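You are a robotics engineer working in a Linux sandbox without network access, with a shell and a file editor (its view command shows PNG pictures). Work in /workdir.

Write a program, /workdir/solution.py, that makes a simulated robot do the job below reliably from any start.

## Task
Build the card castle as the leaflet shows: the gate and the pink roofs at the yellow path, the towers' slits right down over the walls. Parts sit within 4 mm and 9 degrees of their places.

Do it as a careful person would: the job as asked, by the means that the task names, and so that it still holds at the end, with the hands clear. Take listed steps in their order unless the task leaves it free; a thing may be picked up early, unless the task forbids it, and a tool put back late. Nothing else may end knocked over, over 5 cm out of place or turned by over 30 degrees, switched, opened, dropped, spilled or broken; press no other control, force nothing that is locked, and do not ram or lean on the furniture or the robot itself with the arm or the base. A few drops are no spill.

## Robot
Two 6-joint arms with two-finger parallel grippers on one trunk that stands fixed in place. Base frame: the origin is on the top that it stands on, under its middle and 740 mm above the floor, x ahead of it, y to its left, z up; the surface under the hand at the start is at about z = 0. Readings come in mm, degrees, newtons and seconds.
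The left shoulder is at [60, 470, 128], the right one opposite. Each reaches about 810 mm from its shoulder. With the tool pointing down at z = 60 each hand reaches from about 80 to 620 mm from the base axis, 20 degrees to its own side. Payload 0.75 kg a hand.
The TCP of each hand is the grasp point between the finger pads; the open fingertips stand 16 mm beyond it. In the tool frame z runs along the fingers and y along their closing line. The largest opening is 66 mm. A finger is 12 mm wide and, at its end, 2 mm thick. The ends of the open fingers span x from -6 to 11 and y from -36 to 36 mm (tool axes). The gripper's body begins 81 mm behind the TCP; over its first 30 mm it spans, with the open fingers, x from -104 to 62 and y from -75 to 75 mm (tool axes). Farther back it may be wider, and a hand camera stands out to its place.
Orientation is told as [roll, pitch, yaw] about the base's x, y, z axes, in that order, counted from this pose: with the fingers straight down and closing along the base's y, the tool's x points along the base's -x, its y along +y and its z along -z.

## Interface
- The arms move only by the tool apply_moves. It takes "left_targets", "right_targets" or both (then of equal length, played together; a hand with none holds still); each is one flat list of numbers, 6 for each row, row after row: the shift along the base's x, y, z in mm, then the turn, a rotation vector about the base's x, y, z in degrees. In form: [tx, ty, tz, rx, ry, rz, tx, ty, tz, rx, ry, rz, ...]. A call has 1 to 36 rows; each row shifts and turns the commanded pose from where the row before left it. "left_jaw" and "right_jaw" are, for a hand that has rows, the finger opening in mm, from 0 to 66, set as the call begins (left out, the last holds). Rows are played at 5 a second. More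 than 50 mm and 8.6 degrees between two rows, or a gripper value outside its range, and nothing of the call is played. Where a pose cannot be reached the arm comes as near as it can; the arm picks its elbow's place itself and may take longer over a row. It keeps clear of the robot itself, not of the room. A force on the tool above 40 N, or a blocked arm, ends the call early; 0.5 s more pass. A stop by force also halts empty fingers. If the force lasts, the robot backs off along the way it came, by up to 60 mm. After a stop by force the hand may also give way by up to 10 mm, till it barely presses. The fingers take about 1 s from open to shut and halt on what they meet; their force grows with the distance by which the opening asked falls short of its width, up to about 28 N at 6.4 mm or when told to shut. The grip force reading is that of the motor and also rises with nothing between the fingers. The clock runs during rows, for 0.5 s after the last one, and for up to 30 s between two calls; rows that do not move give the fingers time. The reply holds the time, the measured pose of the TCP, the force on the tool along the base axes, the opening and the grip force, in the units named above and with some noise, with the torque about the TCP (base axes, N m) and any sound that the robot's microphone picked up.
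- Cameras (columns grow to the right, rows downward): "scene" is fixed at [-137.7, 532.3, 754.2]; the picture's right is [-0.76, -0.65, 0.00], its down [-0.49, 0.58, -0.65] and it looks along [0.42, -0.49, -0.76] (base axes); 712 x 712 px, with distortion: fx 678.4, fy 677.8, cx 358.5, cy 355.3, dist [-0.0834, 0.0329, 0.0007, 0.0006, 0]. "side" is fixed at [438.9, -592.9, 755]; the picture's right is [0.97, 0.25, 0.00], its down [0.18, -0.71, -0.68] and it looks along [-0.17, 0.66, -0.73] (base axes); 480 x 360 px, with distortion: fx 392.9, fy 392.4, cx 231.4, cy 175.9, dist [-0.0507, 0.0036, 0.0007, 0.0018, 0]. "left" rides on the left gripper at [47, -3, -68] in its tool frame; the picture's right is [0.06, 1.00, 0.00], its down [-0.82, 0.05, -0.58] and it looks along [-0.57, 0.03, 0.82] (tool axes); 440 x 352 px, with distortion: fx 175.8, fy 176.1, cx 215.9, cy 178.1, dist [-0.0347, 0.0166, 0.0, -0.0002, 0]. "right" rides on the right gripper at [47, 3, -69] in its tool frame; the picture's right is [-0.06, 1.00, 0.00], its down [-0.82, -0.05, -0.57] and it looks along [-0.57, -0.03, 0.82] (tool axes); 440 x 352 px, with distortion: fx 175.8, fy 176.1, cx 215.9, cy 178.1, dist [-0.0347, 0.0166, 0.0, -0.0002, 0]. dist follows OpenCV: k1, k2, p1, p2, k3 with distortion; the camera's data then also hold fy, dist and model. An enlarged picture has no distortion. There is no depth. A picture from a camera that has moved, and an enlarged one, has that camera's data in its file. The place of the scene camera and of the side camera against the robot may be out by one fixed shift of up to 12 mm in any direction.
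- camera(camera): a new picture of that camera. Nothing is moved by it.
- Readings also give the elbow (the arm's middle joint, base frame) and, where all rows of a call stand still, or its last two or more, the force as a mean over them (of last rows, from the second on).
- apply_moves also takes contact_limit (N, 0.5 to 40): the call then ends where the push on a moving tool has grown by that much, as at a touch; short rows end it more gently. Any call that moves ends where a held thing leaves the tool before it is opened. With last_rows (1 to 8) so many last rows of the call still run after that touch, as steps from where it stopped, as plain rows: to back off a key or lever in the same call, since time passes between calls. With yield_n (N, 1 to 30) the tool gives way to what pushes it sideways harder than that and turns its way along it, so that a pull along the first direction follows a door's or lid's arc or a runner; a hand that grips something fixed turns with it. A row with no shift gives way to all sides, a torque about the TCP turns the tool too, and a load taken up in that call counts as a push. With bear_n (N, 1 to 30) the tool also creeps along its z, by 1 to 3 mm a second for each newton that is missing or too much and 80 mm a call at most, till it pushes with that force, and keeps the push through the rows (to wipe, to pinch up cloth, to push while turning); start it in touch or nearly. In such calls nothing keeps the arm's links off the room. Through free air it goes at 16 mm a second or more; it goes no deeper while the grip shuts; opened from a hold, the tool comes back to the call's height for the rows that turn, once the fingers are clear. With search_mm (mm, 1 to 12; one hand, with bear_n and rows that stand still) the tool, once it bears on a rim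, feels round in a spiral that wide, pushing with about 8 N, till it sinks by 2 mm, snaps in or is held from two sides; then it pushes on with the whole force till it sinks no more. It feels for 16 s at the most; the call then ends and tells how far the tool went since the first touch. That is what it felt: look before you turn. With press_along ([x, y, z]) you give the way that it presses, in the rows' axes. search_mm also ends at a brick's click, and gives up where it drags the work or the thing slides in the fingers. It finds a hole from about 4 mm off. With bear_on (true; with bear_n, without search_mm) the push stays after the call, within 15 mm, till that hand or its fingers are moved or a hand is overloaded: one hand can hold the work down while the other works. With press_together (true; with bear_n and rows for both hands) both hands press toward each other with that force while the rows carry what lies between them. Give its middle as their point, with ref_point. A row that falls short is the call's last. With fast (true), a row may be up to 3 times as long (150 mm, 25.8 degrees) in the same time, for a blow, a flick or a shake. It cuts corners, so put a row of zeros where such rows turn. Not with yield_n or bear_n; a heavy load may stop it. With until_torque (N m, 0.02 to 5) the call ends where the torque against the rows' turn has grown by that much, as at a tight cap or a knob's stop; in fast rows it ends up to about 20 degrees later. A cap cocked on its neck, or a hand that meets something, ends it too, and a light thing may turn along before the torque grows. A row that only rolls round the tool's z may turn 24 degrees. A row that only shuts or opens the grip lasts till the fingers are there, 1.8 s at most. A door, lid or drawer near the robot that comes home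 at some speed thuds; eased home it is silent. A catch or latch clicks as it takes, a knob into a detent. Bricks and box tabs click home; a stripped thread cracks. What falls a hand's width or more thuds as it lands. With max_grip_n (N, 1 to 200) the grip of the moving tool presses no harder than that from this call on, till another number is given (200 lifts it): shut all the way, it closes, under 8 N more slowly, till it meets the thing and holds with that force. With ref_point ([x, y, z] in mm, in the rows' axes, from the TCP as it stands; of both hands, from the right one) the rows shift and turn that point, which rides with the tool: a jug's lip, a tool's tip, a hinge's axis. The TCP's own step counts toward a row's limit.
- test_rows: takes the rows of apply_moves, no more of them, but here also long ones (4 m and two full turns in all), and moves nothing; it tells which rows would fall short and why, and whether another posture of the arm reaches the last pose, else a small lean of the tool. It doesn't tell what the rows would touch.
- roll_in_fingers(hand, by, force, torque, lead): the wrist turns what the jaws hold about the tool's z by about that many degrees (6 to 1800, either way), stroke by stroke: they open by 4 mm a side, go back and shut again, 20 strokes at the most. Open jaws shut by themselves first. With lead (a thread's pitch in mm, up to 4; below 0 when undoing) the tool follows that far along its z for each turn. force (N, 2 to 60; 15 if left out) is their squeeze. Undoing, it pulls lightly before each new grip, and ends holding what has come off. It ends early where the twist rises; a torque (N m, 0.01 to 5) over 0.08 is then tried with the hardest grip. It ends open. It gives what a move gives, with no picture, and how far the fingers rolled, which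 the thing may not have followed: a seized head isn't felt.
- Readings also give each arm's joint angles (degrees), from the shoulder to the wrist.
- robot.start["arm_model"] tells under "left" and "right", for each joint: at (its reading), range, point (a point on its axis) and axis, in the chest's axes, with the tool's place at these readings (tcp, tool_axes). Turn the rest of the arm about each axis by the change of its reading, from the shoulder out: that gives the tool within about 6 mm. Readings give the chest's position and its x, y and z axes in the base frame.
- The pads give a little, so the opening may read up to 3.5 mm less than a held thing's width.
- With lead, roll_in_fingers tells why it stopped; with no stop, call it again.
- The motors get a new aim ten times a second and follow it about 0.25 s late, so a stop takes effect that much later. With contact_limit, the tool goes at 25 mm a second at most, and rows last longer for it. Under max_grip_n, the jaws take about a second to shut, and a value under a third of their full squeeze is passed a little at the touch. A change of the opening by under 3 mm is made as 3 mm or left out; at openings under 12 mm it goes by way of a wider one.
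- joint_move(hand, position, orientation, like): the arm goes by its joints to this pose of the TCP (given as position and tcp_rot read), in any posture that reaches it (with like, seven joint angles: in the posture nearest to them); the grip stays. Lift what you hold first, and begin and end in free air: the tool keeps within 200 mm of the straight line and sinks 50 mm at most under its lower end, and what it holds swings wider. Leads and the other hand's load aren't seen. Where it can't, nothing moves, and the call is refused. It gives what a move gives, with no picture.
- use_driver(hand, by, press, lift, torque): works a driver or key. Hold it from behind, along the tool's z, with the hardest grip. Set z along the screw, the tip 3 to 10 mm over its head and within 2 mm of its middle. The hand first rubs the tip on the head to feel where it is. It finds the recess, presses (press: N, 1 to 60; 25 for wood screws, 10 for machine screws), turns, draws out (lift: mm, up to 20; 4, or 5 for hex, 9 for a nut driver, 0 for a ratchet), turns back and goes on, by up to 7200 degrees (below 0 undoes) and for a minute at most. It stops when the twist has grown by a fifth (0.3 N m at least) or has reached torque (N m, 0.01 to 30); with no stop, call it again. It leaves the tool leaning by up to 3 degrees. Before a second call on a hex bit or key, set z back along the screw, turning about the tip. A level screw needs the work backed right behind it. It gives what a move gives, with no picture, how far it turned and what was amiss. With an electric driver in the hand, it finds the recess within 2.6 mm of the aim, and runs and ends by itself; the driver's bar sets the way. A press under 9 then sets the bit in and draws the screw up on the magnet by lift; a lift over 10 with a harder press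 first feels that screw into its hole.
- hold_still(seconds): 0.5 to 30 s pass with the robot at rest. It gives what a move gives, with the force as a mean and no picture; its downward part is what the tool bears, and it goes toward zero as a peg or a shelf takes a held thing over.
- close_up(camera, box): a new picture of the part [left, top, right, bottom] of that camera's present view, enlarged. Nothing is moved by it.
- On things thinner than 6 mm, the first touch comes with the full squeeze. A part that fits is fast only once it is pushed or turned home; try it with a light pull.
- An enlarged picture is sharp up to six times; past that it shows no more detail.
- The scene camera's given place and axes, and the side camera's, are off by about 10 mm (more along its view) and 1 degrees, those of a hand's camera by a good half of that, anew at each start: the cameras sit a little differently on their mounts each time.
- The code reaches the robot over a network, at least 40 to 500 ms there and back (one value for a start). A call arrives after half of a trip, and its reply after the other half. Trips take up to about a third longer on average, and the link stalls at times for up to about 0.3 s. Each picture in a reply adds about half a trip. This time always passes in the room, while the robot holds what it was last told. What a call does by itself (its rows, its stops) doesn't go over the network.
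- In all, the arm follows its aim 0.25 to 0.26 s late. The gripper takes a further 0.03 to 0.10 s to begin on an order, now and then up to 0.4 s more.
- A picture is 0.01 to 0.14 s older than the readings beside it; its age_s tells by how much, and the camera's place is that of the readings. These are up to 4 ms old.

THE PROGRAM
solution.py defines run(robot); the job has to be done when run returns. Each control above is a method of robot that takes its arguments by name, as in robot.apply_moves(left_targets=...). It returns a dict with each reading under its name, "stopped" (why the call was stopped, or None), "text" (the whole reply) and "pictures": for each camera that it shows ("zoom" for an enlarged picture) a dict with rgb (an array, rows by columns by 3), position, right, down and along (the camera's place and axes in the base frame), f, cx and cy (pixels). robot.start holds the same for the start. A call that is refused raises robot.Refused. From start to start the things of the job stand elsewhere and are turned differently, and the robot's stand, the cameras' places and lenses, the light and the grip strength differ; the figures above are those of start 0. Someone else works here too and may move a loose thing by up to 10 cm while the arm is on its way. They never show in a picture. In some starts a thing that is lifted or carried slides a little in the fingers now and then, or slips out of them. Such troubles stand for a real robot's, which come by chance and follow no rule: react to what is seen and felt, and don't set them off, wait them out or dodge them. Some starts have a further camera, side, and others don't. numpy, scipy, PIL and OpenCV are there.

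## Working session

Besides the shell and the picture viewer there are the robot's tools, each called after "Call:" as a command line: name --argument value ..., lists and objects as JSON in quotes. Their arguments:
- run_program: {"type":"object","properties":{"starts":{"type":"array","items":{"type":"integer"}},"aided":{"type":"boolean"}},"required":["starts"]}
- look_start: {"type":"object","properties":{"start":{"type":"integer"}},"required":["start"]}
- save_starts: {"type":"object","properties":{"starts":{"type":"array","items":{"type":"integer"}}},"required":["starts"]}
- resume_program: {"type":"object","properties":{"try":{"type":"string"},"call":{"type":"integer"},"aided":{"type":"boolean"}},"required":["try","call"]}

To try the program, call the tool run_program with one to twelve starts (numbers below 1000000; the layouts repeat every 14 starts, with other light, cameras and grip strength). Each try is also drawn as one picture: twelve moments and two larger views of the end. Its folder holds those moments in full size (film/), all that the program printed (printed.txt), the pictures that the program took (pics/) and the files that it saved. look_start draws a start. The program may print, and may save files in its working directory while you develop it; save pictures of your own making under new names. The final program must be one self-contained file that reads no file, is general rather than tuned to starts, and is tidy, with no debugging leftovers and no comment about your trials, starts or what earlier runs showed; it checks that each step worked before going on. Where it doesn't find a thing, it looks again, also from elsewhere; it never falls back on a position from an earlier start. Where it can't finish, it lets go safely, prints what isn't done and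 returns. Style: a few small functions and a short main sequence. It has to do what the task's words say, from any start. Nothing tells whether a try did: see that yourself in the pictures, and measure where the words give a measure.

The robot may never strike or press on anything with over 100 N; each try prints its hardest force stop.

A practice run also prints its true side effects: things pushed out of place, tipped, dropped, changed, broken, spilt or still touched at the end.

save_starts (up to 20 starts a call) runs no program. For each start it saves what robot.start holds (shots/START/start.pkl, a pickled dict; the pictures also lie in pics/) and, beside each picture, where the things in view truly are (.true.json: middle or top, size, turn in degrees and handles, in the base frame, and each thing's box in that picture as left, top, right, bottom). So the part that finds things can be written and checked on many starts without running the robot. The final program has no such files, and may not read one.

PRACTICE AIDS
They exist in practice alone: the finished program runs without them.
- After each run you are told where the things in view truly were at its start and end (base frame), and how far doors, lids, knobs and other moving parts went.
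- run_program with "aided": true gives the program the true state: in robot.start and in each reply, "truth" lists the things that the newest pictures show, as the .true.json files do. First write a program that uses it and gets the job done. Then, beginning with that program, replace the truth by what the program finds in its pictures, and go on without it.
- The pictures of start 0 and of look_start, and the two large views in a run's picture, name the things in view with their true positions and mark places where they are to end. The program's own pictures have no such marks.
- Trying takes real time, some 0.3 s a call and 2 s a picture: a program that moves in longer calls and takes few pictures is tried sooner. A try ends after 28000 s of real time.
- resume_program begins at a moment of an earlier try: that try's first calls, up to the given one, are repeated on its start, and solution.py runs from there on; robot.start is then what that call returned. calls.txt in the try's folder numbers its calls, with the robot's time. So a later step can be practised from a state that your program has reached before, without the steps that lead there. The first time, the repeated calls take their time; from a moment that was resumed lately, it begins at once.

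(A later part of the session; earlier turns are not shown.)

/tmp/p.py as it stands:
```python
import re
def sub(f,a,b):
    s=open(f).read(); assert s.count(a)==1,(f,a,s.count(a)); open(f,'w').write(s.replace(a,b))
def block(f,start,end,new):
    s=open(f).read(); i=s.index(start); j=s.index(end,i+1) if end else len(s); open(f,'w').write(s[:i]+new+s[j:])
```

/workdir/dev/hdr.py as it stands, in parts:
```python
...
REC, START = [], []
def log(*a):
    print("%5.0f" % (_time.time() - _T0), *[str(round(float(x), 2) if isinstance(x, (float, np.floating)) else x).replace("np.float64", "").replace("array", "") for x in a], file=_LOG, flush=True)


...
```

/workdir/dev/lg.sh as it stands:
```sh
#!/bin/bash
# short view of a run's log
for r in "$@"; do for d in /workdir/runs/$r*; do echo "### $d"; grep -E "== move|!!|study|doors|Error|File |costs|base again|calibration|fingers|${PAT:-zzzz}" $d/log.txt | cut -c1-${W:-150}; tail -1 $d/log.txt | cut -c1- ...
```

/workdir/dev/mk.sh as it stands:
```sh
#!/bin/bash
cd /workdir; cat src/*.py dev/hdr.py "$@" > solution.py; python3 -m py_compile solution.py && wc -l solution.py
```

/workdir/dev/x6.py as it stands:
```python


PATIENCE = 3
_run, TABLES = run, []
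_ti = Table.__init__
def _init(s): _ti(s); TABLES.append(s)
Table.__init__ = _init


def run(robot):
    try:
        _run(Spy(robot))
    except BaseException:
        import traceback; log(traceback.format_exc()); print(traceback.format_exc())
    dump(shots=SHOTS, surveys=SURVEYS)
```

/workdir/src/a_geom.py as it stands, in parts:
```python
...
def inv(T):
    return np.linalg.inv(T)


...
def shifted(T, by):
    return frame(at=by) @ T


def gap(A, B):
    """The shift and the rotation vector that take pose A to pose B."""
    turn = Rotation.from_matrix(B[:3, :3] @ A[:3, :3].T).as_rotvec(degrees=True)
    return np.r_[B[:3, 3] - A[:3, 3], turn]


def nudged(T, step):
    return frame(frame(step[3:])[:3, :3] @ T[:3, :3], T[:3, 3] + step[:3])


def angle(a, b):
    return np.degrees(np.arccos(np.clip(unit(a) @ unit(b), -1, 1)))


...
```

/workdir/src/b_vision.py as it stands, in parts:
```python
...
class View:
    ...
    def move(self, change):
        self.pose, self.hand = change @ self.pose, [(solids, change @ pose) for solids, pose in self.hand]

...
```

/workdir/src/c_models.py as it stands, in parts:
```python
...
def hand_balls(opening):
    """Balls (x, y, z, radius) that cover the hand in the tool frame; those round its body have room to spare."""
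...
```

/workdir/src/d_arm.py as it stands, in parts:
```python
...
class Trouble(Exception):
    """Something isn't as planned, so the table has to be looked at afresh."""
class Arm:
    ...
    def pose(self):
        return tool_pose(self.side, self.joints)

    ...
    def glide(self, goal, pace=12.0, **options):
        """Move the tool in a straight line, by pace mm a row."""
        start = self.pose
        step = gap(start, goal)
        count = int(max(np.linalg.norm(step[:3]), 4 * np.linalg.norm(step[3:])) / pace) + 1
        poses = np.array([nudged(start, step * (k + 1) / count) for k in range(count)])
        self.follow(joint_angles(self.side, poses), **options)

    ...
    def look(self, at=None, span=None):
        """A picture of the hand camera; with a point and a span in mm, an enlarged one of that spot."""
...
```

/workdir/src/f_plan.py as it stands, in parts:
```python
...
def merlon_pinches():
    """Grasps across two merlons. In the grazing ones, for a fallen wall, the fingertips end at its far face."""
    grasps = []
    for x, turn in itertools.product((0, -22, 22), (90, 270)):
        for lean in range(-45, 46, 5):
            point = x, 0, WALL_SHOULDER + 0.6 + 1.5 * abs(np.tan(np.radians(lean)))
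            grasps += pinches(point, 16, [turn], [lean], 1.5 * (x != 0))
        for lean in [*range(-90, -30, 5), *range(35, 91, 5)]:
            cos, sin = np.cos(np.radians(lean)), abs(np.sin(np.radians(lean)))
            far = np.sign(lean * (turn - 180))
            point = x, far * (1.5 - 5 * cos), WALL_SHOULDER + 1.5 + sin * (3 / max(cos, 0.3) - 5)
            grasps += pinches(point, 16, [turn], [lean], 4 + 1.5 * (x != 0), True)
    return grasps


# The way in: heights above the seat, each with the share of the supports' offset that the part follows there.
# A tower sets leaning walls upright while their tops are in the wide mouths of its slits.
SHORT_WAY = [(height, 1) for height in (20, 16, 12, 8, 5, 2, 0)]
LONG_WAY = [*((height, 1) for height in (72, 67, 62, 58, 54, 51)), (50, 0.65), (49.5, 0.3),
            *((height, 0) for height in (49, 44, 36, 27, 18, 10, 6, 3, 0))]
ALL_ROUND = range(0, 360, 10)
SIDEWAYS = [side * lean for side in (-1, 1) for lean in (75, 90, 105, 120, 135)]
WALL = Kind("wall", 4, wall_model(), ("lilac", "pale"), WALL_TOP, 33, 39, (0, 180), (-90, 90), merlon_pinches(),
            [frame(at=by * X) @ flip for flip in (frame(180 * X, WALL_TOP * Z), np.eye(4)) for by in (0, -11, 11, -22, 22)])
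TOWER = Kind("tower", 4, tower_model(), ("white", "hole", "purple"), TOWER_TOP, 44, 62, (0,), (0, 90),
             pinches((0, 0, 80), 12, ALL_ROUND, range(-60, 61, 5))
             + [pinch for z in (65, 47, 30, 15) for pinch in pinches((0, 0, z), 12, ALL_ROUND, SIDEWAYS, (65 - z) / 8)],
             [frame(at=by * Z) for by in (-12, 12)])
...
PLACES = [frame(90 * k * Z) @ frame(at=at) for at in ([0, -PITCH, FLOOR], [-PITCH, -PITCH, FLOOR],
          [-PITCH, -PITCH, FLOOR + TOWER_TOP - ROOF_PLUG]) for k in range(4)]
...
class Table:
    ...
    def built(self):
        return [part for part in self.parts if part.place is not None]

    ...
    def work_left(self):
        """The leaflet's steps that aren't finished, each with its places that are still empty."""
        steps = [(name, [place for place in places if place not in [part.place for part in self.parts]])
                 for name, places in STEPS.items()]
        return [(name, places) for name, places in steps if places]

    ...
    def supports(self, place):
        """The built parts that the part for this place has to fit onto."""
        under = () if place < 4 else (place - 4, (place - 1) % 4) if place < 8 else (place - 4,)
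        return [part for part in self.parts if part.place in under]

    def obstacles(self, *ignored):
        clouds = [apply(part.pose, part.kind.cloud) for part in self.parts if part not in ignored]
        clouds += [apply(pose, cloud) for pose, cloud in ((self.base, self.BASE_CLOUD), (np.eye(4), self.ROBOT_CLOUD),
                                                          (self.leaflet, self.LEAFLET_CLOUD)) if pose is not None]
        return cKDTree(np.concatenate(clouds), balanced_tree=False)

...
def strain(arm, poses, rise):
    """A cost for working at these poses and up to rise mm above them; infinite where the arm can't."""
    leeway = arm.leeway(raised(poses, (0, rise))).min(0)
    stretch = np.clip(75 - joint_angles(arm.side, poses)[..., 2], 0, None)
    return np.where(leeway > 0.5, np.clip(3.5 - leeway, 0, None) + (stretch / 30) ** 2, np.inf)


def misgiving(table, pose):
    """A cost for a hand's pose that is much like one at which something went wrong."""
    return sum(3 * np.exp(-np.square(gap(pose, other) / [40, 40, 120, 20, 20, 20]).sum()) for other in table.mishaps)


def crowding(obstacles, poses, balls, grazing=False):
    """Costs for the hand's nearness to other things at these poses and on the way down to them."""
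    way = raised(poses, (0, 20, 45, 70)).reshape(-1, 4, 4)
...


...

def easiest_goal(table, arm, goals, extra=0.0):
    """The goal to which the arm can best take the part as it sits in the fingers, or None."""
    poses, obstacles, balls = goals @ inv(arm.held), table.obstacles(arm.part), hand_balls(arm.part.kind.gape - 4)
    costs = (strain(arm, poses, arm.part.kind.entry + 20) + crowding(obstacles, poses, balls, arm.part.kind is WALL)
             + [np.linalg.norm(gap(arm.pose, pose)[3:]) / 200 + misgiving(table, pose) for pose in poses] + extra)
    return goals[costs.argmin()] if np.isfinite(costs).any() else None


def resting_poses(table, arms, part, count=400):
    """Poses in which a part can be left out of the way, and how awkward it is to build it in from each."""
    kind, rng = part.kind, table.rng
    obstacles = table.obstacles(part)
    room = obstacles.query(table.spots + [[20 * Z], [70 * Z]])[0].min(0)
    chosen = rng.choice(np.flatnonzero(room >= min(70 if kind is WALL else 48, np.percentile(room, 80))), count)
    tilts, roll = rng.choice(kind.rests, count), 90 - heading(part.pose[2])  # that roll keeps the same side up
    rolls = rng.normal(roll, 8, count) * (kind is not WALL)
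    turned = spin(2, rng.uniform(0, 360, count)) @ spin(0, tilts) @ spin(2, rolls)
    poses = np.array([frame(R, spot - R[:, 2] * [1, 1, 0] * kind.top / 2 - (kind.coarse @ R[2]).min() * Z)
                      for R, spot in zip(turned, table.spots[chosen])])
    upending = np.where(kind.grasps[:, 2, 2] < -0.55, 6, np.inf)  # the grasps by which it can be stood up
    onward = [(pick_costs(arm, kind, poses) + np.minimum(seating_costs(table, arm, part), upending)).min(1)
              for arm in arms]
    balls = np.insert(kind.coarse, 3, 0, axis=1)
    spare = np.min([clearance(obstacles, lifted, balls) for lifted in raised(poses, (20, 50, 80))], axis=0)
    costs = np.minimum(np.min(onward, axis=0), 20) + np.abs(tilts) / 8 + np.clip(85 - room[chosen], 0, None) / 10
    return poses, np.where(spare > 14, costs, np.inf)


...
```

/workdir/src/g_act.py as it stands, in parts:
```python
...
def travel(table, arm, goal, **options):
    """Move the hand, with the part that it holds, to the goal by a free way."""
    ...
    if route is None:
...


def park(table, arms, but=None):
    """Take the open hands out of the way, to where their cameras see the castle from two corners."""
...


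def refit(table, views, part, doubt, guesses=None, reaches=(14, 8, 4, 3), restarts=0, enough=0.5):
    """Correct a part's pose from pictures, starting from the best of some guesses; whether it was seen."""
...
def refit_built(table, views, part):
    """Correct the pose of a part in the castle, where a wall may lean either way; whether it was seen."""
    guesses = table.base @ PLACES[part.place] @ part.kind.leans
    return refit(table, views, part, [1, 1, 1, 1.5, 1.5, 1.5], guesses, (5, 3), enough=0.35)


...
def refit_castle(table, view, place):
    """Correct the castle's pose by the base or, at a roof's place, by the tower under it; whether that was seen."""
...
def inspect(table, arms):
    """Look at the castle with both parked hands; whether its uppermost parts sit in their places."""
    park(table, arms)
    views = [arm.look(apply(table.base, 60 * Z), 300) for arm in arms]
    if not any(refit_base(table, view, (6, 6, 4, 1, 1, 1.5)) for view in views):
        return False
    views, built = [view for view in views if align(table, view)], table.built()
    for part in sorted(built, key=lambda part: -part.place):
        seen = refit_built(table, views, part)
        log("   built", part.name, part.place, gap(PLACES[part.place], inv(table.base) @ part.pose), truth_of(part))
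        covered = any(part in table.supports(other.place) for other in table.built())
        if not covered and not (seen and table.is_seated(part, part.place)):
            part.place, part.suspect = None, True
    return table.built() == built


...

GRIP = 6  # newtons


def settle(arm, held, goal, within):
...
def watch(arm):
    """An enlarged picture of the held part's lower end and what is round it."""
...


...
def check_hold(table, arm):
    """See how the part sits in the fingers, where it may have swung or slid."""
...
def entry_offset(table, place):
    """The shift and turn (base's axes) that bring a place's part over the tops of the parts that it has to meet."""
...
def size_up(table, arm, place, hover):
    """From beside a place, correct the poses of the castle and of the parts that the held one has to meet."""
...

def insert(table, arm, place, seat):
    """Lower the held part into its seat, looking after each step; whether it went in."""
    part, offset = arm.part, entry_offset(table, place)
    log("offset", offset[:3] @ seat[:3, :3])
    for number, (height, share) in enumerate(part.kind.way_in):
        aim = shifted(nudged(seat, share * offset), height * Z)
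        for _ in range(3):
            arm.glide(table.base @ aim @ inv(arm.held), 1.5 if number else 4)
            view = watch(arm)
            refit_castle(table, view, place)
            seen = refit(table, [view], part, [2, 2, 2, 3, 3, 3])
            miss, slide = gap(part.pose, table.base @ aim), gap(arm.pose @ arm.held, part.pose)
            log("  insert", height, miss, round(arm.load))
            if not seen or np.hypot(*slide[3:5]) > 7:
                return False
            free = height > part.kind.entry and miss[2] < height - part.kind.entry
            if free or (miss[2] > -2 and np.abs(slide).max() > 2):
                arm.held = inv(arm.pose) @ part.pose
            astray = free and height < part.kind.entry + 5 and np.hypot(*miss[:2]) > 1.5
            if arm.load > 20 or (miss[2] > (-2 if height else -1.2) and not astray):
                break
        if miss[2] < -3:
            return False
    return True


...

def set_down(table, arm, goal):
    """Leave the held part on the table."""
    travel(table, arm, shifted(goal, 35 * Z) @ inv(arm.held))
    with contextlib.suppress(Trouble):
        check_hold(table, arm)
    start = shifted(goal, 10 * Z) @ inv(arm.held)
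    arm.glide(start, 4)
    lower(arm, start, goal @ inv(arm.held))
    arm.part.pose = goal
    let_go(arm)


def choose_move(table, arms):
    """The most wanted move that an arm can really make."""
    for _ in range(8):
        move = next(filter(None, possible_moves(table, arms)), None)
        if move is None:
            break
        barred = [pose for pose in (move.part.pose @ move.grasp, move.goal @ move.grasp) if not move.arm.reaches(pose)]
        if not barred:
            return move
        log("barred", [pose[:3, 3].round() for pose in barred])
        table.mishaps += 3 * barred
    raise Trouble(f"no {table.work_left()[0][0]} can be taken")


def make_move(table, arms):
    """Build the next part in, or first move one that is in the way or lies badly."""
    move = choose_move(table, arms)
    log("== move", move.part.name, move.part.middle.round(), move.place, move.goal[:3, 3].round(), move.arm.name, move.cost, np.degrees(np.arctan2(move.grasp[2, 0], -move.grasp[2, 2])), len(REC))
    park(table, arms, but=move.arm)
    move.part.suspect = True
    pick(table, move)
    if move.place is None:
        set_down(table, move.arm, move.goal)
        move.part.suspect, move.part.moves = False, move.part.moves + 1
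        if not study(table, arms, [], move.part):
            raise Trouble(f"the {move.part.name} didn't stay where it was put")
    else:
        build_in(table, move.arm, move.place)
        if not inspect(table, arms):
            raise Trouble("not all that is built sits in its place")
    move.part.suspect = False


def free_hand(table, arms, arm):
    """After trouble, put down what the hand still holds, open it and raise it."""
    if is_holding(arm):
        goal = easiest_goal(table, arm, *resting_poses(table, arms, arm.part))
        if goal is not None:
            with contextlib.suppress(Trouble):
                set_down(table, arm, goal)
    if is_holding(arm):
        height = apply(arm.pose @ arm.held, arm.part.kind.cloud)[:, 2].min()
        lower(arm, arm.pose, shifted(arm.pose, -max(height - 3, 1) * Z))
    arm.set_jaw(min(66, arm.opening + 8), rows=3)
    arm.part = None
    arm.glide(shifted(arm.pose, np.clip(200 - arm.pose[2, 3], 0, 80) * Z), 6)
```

```bash
cd /workdir; cat dev/catch.py dev/rel.py | head -70; ls runs | tail -30; python3 dev/catch.py 028 029 030 031 2>&1 | tail -40
```

```text
# tower insertions: true height, lateral offsets to the two walls' tops
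exec(open('/workdir/dev/env.py').read())
import re,os
for run in sorted(sum([glob.glob(f'/workdir/runs/{r}*') for r in sys.argv[1:]],[])):
    if not os.path.exists(run+'/log.pkl'): continue
    d=pickle.load(open(run+'/log.pkl','rb')); S=d['shots']; L=open(run+'/log.txt').read().split('\n'); row=[]
    def flush():
        if row: print(run[-11:],' '.join(row))
        del row[:]
    for l in L:
        if '#' in l and 'refit' in l: last=int(re.findall(r'#(\d+)',l)[0])
        if 'offset' in l or '==' in l: flush(); off=re.sub(' +',' ',l.split('offset')[-1])[:18]
        if 'insert' in l and S[last]['items'][0][0]=='TOWER':
            s=S[last]; mid=apply(s['items'][0][1],47.5*Z); h=float(l.split()[2])
            me=min([t for t in s['truth'] if t['name']=='slit tower'],key=lambda t:np.linalg.norm(t['centre']-mid))
            miss=np.array(re.findall(r'-?\d+\.?\d*',l.split('[')[1]),float)
            if not row: row.append(l.split()[0]+off)
            if 20<h<50: row.append('%d>%d%s'%(h,me['centre'][2]-60,'(%.1f,%.1f)'%tuple(miss[:2]) if h>42 else '')+'!'*int(miss[2]<-2.5))
    flush()
# what happens to walls at their release
exec(open('/workdir/dev/env.py').read())
import os
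import re
for run in sorted(sum([glob.glob(f'/workdir/runs/{r}*') for r in sys.argv[1:]],[])):
    if not os.path.exists(run+'/log.pkl'): continue
    d=pickle.load(open(run+'/log.pkl','rb')); R=d['rec']; L=open(run+'/log.txt').read().split('\n')
    mv=[(k,l) for k,l in enumerate(L) if '== move' in l]
    for (k,l),(k2,l2) in zip(mv,mv[1:]):
        if not re.search('move (wall|gate)',l) or 'None' in l: continue
        c0,c1=int(l.split()[-1]),int(l2.split()[-1]); h=l.split()[-4]
        op=[c for c in range(c0+4,c1) if R[c][1].get(h+'_jaw')==39.0]
        ins=[x for x in L[k:k2] if 'insert' in x]
        if not op or not ins: continue
        c=op[-1]; P=read_pose(R[c][2],h); out=[]
        tip=apply(P,[3.5,0,16])
        for j in range(c-2,c1):
            T=[t for t in R[j][2].get('truth') or [] if t['name'].endswith('wall') and np.linalg.norm((t['centre']-tip)[:2])<30]
            if T: out.append((j-c,T[0]))
        n=P[:3,0]*[1,1,0]; n=unit(n)
        cb=max(j for j in range(c) if h+'_tcp_rot' in R[j][2])
        mo=[(apply(read_pose(R[j][2],h),[3.5,0,16])-apply(read_pose(R[cb][2],h),[3.5,0,16])) if h+'_position' in R[j][2] else np.zeros(3) for j in (c,c+1)]
        miss=np.array(re.findall(r'-?\d+\.?\d*',ins[-1].split('[')[1]),float)
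        print(run[-10:],h[0],l.split()[-2],'miss n %.1f z %.1f tilt %.1f load %d'%(miss[:3]@n,miss[2],miss[3:6]@np.cross(Z,n),miss[6]),'| open',np.round([mo[0]@n,mo[0]@P[:3,1],mo[0][2]],1),'up',np.round([mo[1]@n,mo[1]@P[:3,1],mo[1][2]],1),'|',' '.join('%d:t%d'%(j,t['tilt']) for j,t in out[:4]),'n%.0f'%((out[-1][1]['centre']-np.array(out[0][1]['centre']))@n) if out else '')
022_start19
022_start22
022_start23
022_start25
022_start26
023_start13
023_start17
023_start25
023_start26
024_start25
024_start26
025_start26
026_start26
027_start25
028_start0
028_start1
028_start2
028_start3
028_start4
028_start5
028_start6
028_start7
029_start2
030_start7
031_start10
031_start11
031_start12
031_start2
031_start5
031_start7
/028_start2 1283 [ 1.62 -1.38 0. ] 47>47(0.4,0.2) 42>39 36>35 27>26
/028_start3 446 [7.67 0.29 0. ] 47>44(-0.7,-1.5) 42>40 36>35 27>27
/028_start3 487 [7.97 0.23 0. ] 47>46(0.1,0.2) 42>40 36>34 27>24
/028_start3 538 [ 0.23 -0.63 0. ] 47>50(-0.9,3.0)! 42>43 36>34 27>25
/028_start3 589 [ 0.48 -0.68 0. ] 47>47(0.7,0.2) 42>42 36>36 27>28
/028_start4 538 [7.77 0.33 0. ] 47>45(1.5,-1.5) 42>40 36>33 27>25
/028_start4 587 [1.51 0.58 0. ] 47>49(-1.8,-1.0) 42>43 36>36 27>24
/028_start4 635 [ 0.67 -8.13 0. ] 47>46(0.4,0.2) 42>38 36>35 27>26
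/028_start4 689 [0.43 0.54 0. ] 47>46(0.7,-1.3) 42>40 36>35 27>25
/028_start5 605 [0.18 0.31 0. ] 47>46(0.6,0.4) 42>43 36>36 27>25
/028_start5 660 [0.44 0.43 0. ] 47>47(0.5,1.3) 42>43 36>32 27>28
/028_start5 831 [ 0.94 -1.21 0. ] 47>45(0.2,0.7) 42>40 36>35 27>26
/028_start6 430 [7.6 0.47 0. ] 47>48(-0.4,-1.6) 42>43 36>38 27>24
/028_start6 474 [-0.06 1.39 0. ] 47>47(0.2,-1.8) 42>42 36>35 27>28
/028_start6 526 [-0.8 -7.84 0. ] 47>47(0.3,1.7) 42>42 36>34 27>27
/028_start6 579 [1.58 0.65 0. ] 47>44(1.6,-1.4) 42>38 36>32 27>23
/028_start7 457 [ 7.85 -0.55 0. ] 47>48(-0.1,1.0) 42>41 36>35 27>29
/028_start7 502 [7.49 0.14 0. ] 47>46(0.9,0.7) 42>46! 42>46! 42>46!
/028_start7 521 [7.64 0.14 0. ] 47>46(1.2,1.1) 42>42 36>35 27>27
/028_start7 575 [-1.33 -0.3 0. ] 47>46(0.3,-0.8) 42>46! 42>39 36>34 27>27
/028_start7 622 [-1.06 -0.3 0. ] 47>45(-0.9,0.8) 42>44! 42>40 36>32 27>24
031_start10 385 [-0.81 2.25 0. ] 49>48(-0.0,-0.2) 49>49(-0.2,0.4) 44>44(-0.4,-0.0) 36>35 27>26
031_start10 424 [-0.15 -7.89 -0.  49>54(-2.4,-2.5)! 49>53(-2.2,-4.4)! 49>52(-2.1,-5.7) 49>55(-1.3,3.6)! 49>54(-1.1,4.7)! 49>54(-0.9,6.3)!
031_start10 454 [-0.22 -7.89 0. ] 49>51(5.5,1.8) 49>51(-1.2,-0.1)
031_start10 562 [8.1 7.63 0. ] 49>48(1.1,-0.8) 49>49(-0.1,0.0) 44>45(-0.2,-0.4) 36>38 27>28
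031_start10 610 [-0.15 0.02 -0. ] 49>47(1.4,0.5) 49>48(1.4,0.4) 44>46(0.4,0.8)! 44>46(-0.4,1.4)! 44>46(-1.3,0.4) 36>46
031_start10 649 [-0.15 0.29 -0. ] 49>48(0.2,1.1) 49>48(0.9,-2.0) 44>42(0.7,-1.8) 36>34 27>26
031_start10 701 [-0.08 -0.25 0. ] 49>50(0.1,-0.2) 49>48(0.1,-0.7) 44>47(-1.4,1.7)! 44>46(-0.7,0.7) 36>37 27>27
031_start12 424 [7.84 2.64 0. ] 49>50(-0.5,-0.9) 49>49(0.7,-0.1) 44>46(0.5,-0.6) 36>38 27>27
031_start12 479 [-8. -0.42 -0. ] 49>51(0.7,-0.1) 49>50(0.1,0.2) 44>44(-0.4,-1.0) 36>38 27>28
031_start12 577 [ 0.05 -7.73 -0.  49>49(-0.8,-0.1) 49>49(-0.7,-0.0) 44>44(-0.2,-0.5) 36>35 27>27
031_start12 674 [ 0.21 -0.44 0. ] 49>48(0.3,0.5) 49>49(-0.3,-1.1) 44>43(0.3,0.2) 36>36 27>25
/031_start5 337 [ 0.18 5.72 -0. ] 49>48(1.1,0.4) 49>50(-0.6,0.8) 44>45(0.1,0.6) 36>39 36>35 27>29
/031_start5 438 [-0.27 0.27 0. ] 49>47(1.2,0.0) 49>47(1.1,-1.3) 44>42(0.3,0.5) 36>37 27>25
/031_start5 496 [-0.12 -6.59 -0.  49>48(0.1,2.3) 49>48(-0.8,0.2) 44>46(-1.4,-2.5)! 44>46(-0.6,-2.0)! 44>41(0.0,3.6) 36>39! 36>38! 36>38 27>37
/031_start5 539 [ 0.16 -6.59 0. ] 49>54(0.0,1.0) 49>53(0.1,1.0) 44>52(-1.6,0.8)! 44>52(-0.5,1.2) 36>50!
/031_start5 664 [ 7.56 -0.68 -0. 
/031_start5 692 [ 8.17 -0.02 -0.  49>48(-0.7,0.8) 49>49(-0.6,-0.1) 44>46(0.4,-0.3)! 44>46(0.4,-1.0)! 44>46(0.3,-0.2)!
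/031_start5 723 [-0.52 -0.42 -0.  49>48(0.2,-1.3) 49>48(-1.7,-0.2) 44>43(1.0,0.7) 36>35 27>25
/031_start5 868 [0.18 0.28 0. ] 49>48(0.4,0.9) 49>49(0.8,-0.9) 44>42(0.8,1.8) 36>39 36>37 27>29
```

```bash
cd /workdir; grep -n -A3 "LONG_WAY =" /tmp/src_028/f_plan.py; python3 dev/rel.py 031 028 | tail -42; W=150 dev/lg.sh 031_start5 | sed -n '/^ *692/,/^ *724/p' | grep -v "base\|refit" | head -30
```

```text
42:LONG_WAY = [*((height, 1) for height in (68, 62, 57, 53, 50, 47)), (42, 0.6), (36, 0.2), (27, 0), (18, 0), (9, 0),
43-            (5, 0), (2, 0), (0, 0)]
44-ALL_ROUND = range(0, 360, 10)
45-WALL = Kind("wall", 4, wall_model(), ("lilac",), WALL_TOP, 33, 39, SHORT_WAY, (0, 180), (-90, 90), merlon_pinches())
028_start1 l -40.0 miss n 0.1 z -0.2 tilt 0.2 load 32 | open [ 0.3  0.5 -0.3] up [ 1.4 -1.3  5.6] | -2:t1 -1:t1 0:t3 1:t3 n-1
028_start1 l -15.0 miss n -0.8 z 0.2 tilt 0.7 load 32 | open [ 0.   0.3 -0.3] up [ 0.2  1.2 15.3] | -2:t0 -1:t0 0:t1 1:t9 n-5
028_start2 l -30.0 miss n -0.4 z -0.0 tilt -0.5 load 32 | open [-0.8  1.5  0.7] up [ 0.8 -1.9  9.2] | -2:t0 -1:t0 0:t1 1:t9 n-4
028_start2 l -20.0 miss n -0.6 z 0.0 tilt 1.7 load 32 | open [ 1.3  1.1 -2.2] up [4.2 0.5 5.9] | -2:t1 -1:t1 0:t9 1:t9 n-4
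028_start2 l -15.0 miss n -0.7 z -0.2 tilt 0.5 load 32 | open [-1.   0.9  0.2] up [ 1.4  0.3 15.7] | -2:t0 -1:t0 0:t0 1:t9 n-5
028_start2 l -45.0 miss n 0.3 z -0.0 tilt -0.7 load 32 | open [-0.8  1.  -0.5] up [-0.2 -0.3  9.2] | -2:t0 -1:t0 0:t0 1:t9 n4
028_start3 l -25.0 miss n -0.4 z 0.4 tilt 0.0 load 32 | open [-0.8  0.4 -0.6] up [-1.8  0.1  7.2] | -2:t1 -1:t1 0:t1 1:t0 n-0
028_start3 l -20.0 miss n -0.3 z -0.5 tilt 1.6 load 32 | open [-0.3  0.2  0. ] up [2.2 0.1 9.2] | -2:t2 -1:t2 0:t9 1:t9 n-4
028_start3 l -15.0 miss n 0.3 z -0.3 tilt 1.2 load 32 | open [0. 0. 0.] up [ 1.1 -0.2 10.3] | -2:t2 -1:t2 0:t0 1:t0 n1
028_start3 l -35.0 miss n -0.2 z -0.9 tilt 0.7 load 32 | open [ 1.3  1.3 -3.1] up [2.8 1.  5.4] | -2:t1 -1:t1 0:t9 1:t9 n-4
028_start4 l -30.0 miss n -0.0 z -0.1 tilt 0.6 load 32 | open [-0.3 -0.1 -0.3] up [-0.5 -2.  12.3] | -2:t1 -1:t1 0:t5 1:t5 n-2
028_start4 l -20.0 miss n -0.4 z 0.2 tilt 1.8 load 32 | open [-0.3 -0.9 -1.3] up [ 1.9 -1.  11. ] | -2:t1 -1:t1 0:t6 1:t6 n-3
028_start4 l -20.0 miss n 0.4 z -0.2 tilt 1.0 load 32 | open [-0.2  0.3  0. ] up [-0.6 -1.1 12.2] | -2:t1 -1:t1 0:t1 1:t0 n1
028_start4 l -40.0 miss n 0.0 z -0.0 tilt 0.7 load 32 | open [ 0.  -0.6 -0.8] up [ 1.4 -0.6 10.1] | -2:t1 -1:t1 0:t2 1:t2 n-1
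028_start5 l -30.0 miss n -0.3 z 0.1 tilt 0.4 load 32 | open [-0.3  0.1  0.3] up [-0.2 -0.7 10.7] | -2:t1 -1:t1 0:t0 1:t0 n0
028_start5 l -25.0 miss n 0.2 z -0.1 tilt 0.7 load 32 | open [-0.1 -0.2  0.1] up [ 2.7 -0.1 10.1] | -2:t1 -1:t1 0:t1 1:t0 n1
028_start5 l -5.0 miss n 1.6 z -1.1 tilt -0.8 load 32 | open [ 0.2 -0.1  0.2] up [ 1.1 -0.1 10.2] | -2:t1 -1:t1 0:t0 1:t0 n1
028_start5 l -35.0 miss n -0.3 z 0.2 tilt 0.5 load 32 | open [-0.2  0.2  0.1] up [1.5 0.3 9.8] | -2:t0 -1:t1 0:t0 1:t0 n0
028_start6 l -35.0 miss n -0.1 z 0.0 tilt 0.2 load 32 | open [ 0.1  0.2 -0.1] up [-1.1 -0.1 13.6] | -2:t0 -1:t0 0:t5 1:t5 n-2
028_start6 l -25.0 miss n 0.2 z -0.2 tilt 0.5 load 32 | open [ 0.3  0.2 -0.4] up [ 2.8 -0.1  9.6] | -2:t1 -1:t1 0:t1 1:t0 n-0
028_start6 l -5.0 miss n -0.1 z -0.4 tilt 1.0 load 32 | open [ 2.5 -0.4 -0.2] up [ 2.5 -0.7 10.9] | -2:t1 -1:t1 0:t1 1:t0 n0
028_start6 l -40.0 miss n 0.2 z -0.1 tilt -1.6 load 32 | open [ 0.1 -0.2 -2.3] up [ 0.9 -0.5  9.2] | -2:t1 -1:t1 0:t1 1:t9 n-5
028_start7 r -20.0 miss n -0.5 z 0.2 tilt 0.2 load 32 | open [-0.   0.8 -0.4] up [ 0.1  1.  11.8] | -2:t0 -1:t0 0:t0 1:t0 n0
028_start7 r -30.0 miss n -0.7 z -0.3 tilt 1.4 load 32 | open [-0.2  0.   0.1] up [-0.9  0.2 11.7] | -2:t0 -1:t0 0:t0 1:t0 n0
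028_start7 r -20.0 miss n -0.7 z 0.3 tilt 0.8 load 32 | open [-0.9 -0.  -0.2] up [1.4 0.9 9.4] | -2:t0 -1:t0 0:t1 1:t9 n-4
028_start7 r -35.0 miss n -0.3 z 0.3 tilt 0.5 load 32 | open [ 0.3 -1.7 -0.1] up [ 3.1 -1.7  5.5] | -2:t1 -1:t1 0:t9 1:t9 n-4
31_start10 l -30.0 miss n 0.3 z -0.8 tilt 0.0 load -1 | open [-0.1  0.   0.1] up [ 0.2 -0.2 15.3] | -2:t1 -1:t1 0:t0 1:t0 n0
31_start10 l -20.0 miss n -0.5 z -0.0 tilt 0.8 load 4 | open [-0.2 -0.3  0. ] up [ 0.1  1.2 13.3] | -2:t0 -1:t0 0:t3 1:t6 n3
31_start10 l -10.0 miss n -0.0 z -0.4 tilt -0.1 load 1 | open [-0.  -0.6 -0. ] up [-0.4 -0.5 13.3] | -2:t0 -1:t0 0:t0 1:t0 n0
31_start10 l -40.0 miss n -0.0 z -0.0 tilt 0.0 load 2 | open [ 0.  -0.  -0.3] up [ 0.4  0.4 14.4] | -2:t1 -1:t1 0:t3 1:t3 n2
31_start12 l -35.0 miss n -0.1 z 0.1 tilt 0.5 load 5 | open [-0.5  0.2 -1.2] up [ 0.1 -0.3 13.4] | -2:t0 -1:t1 0:t3 1:t3 n-2
31_start12 l -25.0 miss n 0.2 z -0.1 tilt 0.3 load 4 | open [-0.2 -0.4 -1. ] up [ 0.3 -0.2 12.8] | -2:t0 -1:t0 0:t2 1:t2 n-1
31_start12 l -20.0 miss n -0.7 z 0.1 tilt 0.8 load 1 | open [-0.5  0.6 -0.5] up [ 0.  -0.7 13.3] | -2:t0 -1:t0 0:t1 1:t9 n-5
31_start12 l -40.0 miss n 0.2 z 0.1 tilt -0.1 load 3 | open [-0.9 -2.2  0.1] up [ 0.5 -1.1 12.3] | -2:t0 -1:t0 0:t9 1:t9 n-4
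031_start2 l -30.0 miss n -0.5 z -0.1 tilt 0.2 load 5 | open [ 0.3 -0.6 -2.8] up [ 0.5 -2.1  8.8] | -2:t0 -1:t0 0:t9 1:t9 n-4
031_start2 l -20.0 miss n -0.6 z -0.2 tilt 1.0 load 2 | open [-0.3  0.1 -0.4] up [ 1.1 -1.3 12.8] | -2:t0 -1:t0 0:t1 1:t0 n0
031_start2 l -15.0 miss n -0.7 z -0.0 tilt 0.7 load 0 | open [ 0.8 -0.7 -0.4] up [ 0.6  0.5 17.8] | -2:t0 -1:t0 0:t0 1:t9 n-4
031_start5 l -30.0 miss n 0.1 z -0.4 tilt -0.0 load 2 | open [-0.4 -0.4 -1.4] up [-0.2 -1.2 12.7] | -2:t1 -1:t1 0:t3 1:t3 n-2
031_start5 l -25.0 miss n -0.5 z -0.0 tilt 0.4 load 4 | open [-0.4 -0.6  0.1] up [ 0.4 -0.4 12.3] | -2:t0 -1:t0 0:t0 1:t5 n-2
031_start5 l -5.0 miss n -1.2 z 0.3 tilt 1.0 load 3 | open [0.1 0.  0.2] up [-1.4 -0.4 13.7] | -2:t0 -1:t0 0:t0 1:t0 n0
031_start5 l -35.0 miss n -0.1 z 0.1 tilt 0.9 load 2 | open [ 0.  -0.2 -0. ] up [-0.5 -1.  14.8] | -2:t1 -1:t1 0:t1 1:t0 n0
031_start7 r -20.0 miss n -0.5 z 0.3 tilt 0.4 load 7 | open [-1.1 -1.5  0.4] up [-1.  -1.5 12.5] | -2:t0 -1:t0 0:t1 1:t4 n2
```

```bash
cd /workdir; python3 - <<'E'
exec(open('/tmp/p.py').read())
f='src/f_plan.py'
block(f,'# The way in: heights','ALL_ROUND =','''# The way in: heights above the seat, each with the share of the supports' offset that the part follows there.
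# So a tower takes the tops of leaning walls into its slits and then sets them upright.
SHORT_WAY = [(height, 1) for height in (20, 16, 12, 8, 5, 2, 0)]
LONG_WAY = [*((height, 1) for height in (72, 67, 62, 58, 54, 51)), (48, 0.9), (44, 0.7), (40, 0.45), (35, 0.2),
            *((height, 0) for height in (27, 18, 10, 6, 3, 0))]
''')
sub(f,'WALL_SHOULDER + 0.6 + 1.5 *','WALL_SHOULDER + 1.3 + 1.5 *')
sub(f,'''    def obstacles(self''','''    def is_covered(self, part):
        return any(part in self.supports(other.place) for other in self.built())

    def obstacles(self''')
sub(f,'''    return np.where(leeway > 0.5, np.clip(3.5 - leeway, 0, None) + (stretch / 30) ** 2, np.inf)''',
'''    return np.where(leeway > 0.5, np.interp(leeway, [0, 4, 8, 14], [5, 1.6, 0.6, 0]) + (stretch / 30) ** 2, np.inf)''')
block(f,'def easiest_goal(','def resting_poses(','''def easiest_goal(table, arm, goals, extra):
    """The number of the goal to which the arm can best take the part as it sits in the fingers, or None."""
    poses, obstacles, balls = goals @ inv(arm.held), table.obstacles(arm.part), hand_balls(arm.part.kind.gape - 4)
    costs = (strain(arm, poses, arm.part.kind.entry + 20) + crowding(obstacles, poses, balls, arm.part.kind is WALL)
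             + [np.linalg.norm(gap(arm.pose, pose)[3:]) / 200 + misgiving(table, pose) for pose in poses] + extra)
    return costs.argmin() if np.isfinite(costs).any() else None


def easiest_seat(table, arm, planned):
    """A place for the held part, best the planned one, and its seat on the base; at need a wall goes in leaning."""
    kind = arm.part.kind
    choices = [(place, PLACES[place] @ turn @ lean, 6 * (place != planned) + angle(lean[:3, 2], Z))
               for place in dict(table.work_left())[arm.part.name] for turn in kind.alike for lean in kind.leans]
    places, seats, extra = zip(*choices)
    best = easiest_goal(table, arm, table.base @ np.array(seats), np.array(extra))
    if best is None:
        raise Trouble(f"the {arm.part.name} sits badly in the fingers")
    return places[best], seats[best]


''')
f='src/g_act.py'
sub(f,'''    guesses = table.base @ PLACES[part.place] @ part.kind.leans
''','''    guesses = table.base @ PLACES[part.place] @ part.kind.leans[:1 if table.is_covered(part) else None]
''')
sub(f,'''        covered = any(part in table.supports(other.place) for other in table.built())
        if not covered and not (seen''','''        if not table.is_covered(part) and not (seen''')
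block(f,'def insert(','def set_down(','''def sink_to(table, arm, place, aim, height):
    """Bring the held part down to a pose on the base, jogging it where it catches; whether it got there."""
    part, free = arm.part, height > arm.part.kind.entry
    for attempt, jog in enumerate(JOGS):
        goal = table.base @ shifted(aim, jog) @ inv(arm.held)
        if any(jog) and not free:
            arm.glide(shifted(goal, (arm.pose[2, 3] - goal[2, 3] + 3) * Z), 1.5)
        arm.glide(goal, 1.5 if gap(arm.pose, goal)[2] > -10 else 3)
        view = watch(arm)
        refit_castle(table, view, place)
        seen = refit(table, [view], part, [2, 2, 2, 3, 3, 3])
        miss, slide = gap(part.pose, table.base @ aim), gap(arm.pose @ arm.held, part.pose)
        log("  insert", height, miss, round(arm.load))
        if not seen or np.hypot(*slide[3:5]) > 7:
            return False
        free = height - max(miss[2], 0) > part.kind.entry
        if free or np.abs(slide).max() > 2:
            arm.held = inv(arm.pose) @ part.pose
        astray = free and height < part.kind.entry + 5 and np.hypot(*miss[:2]) > 1.5 and attempt < 2
        if miss[2] > (-1.2 if height == 0 and attempt < 2 and arm.load < 15 else -2) and not astray:
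            return True
    return False


def insert(table, arm, place, seat):
    """Lower the held part into its seat, looking after each step; whether it went in."""
    offset = entry_offset(table, place)
    log("offset", offset[:3] @ seat[:3, :3])
    return all(sink_to(table, arm, place, shifted(nudged(seat, share * offset), height * Z), height)
               for height, share in arm.part.kind.way_in)


def let_go(arm):
    arm.glide(shifted(arm.pose, 1.5 * Z), 0.45, jaw=arm.part.kind.gape)
    arm.part = None
    arm.glide(shifted(arm.pose, 15 * Z), 3)
    arm.glide(shifted(arm.pose, 35 * Z), 10)


def build_in(table, arm, place):
    """Carry the held part to its place in the castle and put it in."""
    part, kind, unseen = arm.part, arm.part.kind, False
    for _ in range(6):
        place, seat = easiest_seat(table, arm, place)
        if kind is TOWER or unseen:
            size_up(table, arm, place, shifted(table.base @ seat, (kind.entry + 20) * Z) @ inv(arm.held))
        over = shifted(nudged(seat, entry_offset(table, place)), (kind.entry + 20) * Z)
        travel(table, arm, table.base @ over @ inv(arm.held))
        check_hold(table, arm)
        if np.abs(gap(part.pose, table.base @ over)[3:]).max() > 5:
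            continue
        if not (refit_castle(table, arm.look(), place) or kind is TOWER or unseen):
            unseen = True
        elif insert(table, arm, place, seat):
            part.place = place
            return let_go(arm)
        else:
            arm.glide(shifted(arm.pose, (kind.entry + 20 - gap(table.base @ seat, arm.pose @ arm.held)[2]) * Z), 3)
            check_hold(table, arm)
    raise Trouble(f"the {part.name} doesn't go in")


''')
sub(f,'GRIP = 6  # newtons\n','GRIP = 6  # newtons\nJOGS = [(0, 0, 0), (0, 0, 0), (0.9, 0.9, 0), (-0.9, -0.9, 0), (0.9, -0.9, 0), (-0.9, 0.9, 0)]\n')
sub(f,'''        barred = [pose for''','''        park(table, arms, but=move.arm)
        barred = [pose for''')
sub(f,'''len(REC))
    park(table, arms, but=move.arm)
''','''len(REC))
''')
sub(f,'''        goal = easiest_goal(table, arm, *resting_poses(table, arms, arm.part))
        if goal is not None:
            with contextlib.suppress(Trouble):
                set_down(table, arm, goal)''','''        goals, costs = resting_poses(table, arms, arm.part)
        best = easiest_goal(table, arm, goals, costs)
        if best is not None:
            with contextlib.suppress(Trouble):
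                set_down(table, arm, goals[best])''')
E
grep -n "def sink_to" -A26 src/g_act.py | head -5; dev/mk.sh dev/x6.py
```

```text
247:def sink_to(table, arm, place, aim, height):
248-    """Bring the held part down to a pose on the base, jogging it where it catches; whether it got there."""
249-    part, free = arm.part, height > arm.part.kind.entry
250-    for attempt, jog in enumerate(JOGS):
251-        goal = table.base @ shifted(aim, jog) @ inv(arm.held)
1901 solution.py
```

```bash
cd /workdir; python3 - <<'E'
exec(open('/tmp/p.py').read())
f='src/g_act.py'
sub(f,'part, free = arm.part, height > arm.part.kind.entry','part, sag, free = arm.part, arm.sag, height > arm.part.kind.entry')
sub(f,'''        if any(jog) and not free:
''','''        if any(jog) and not free:
            arm.sag = sag
''')
sub(f,'''        astray = free and height < part.kind.entry + 5 and np.hypot(*miss[:2]) > 1.5 and attempt < 2
        if miss[2] > (-1.2 if height == 0 and attempt < 2 and arm.load < 15 else -2) and not astray:
            return True''','''        astray = free and height < part.kind.entry + 5 and np.hypot(*miss[:2]) > 1.5
        if (miss[2] > (-2 if height else -1.2) and not astray) or (attempt and miss[2] > -2.5):
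            return True''')
E
dev/mk.sh dev/x6.py; cp -r src /tmp/src_032
```

```text
1902 solution.py
```

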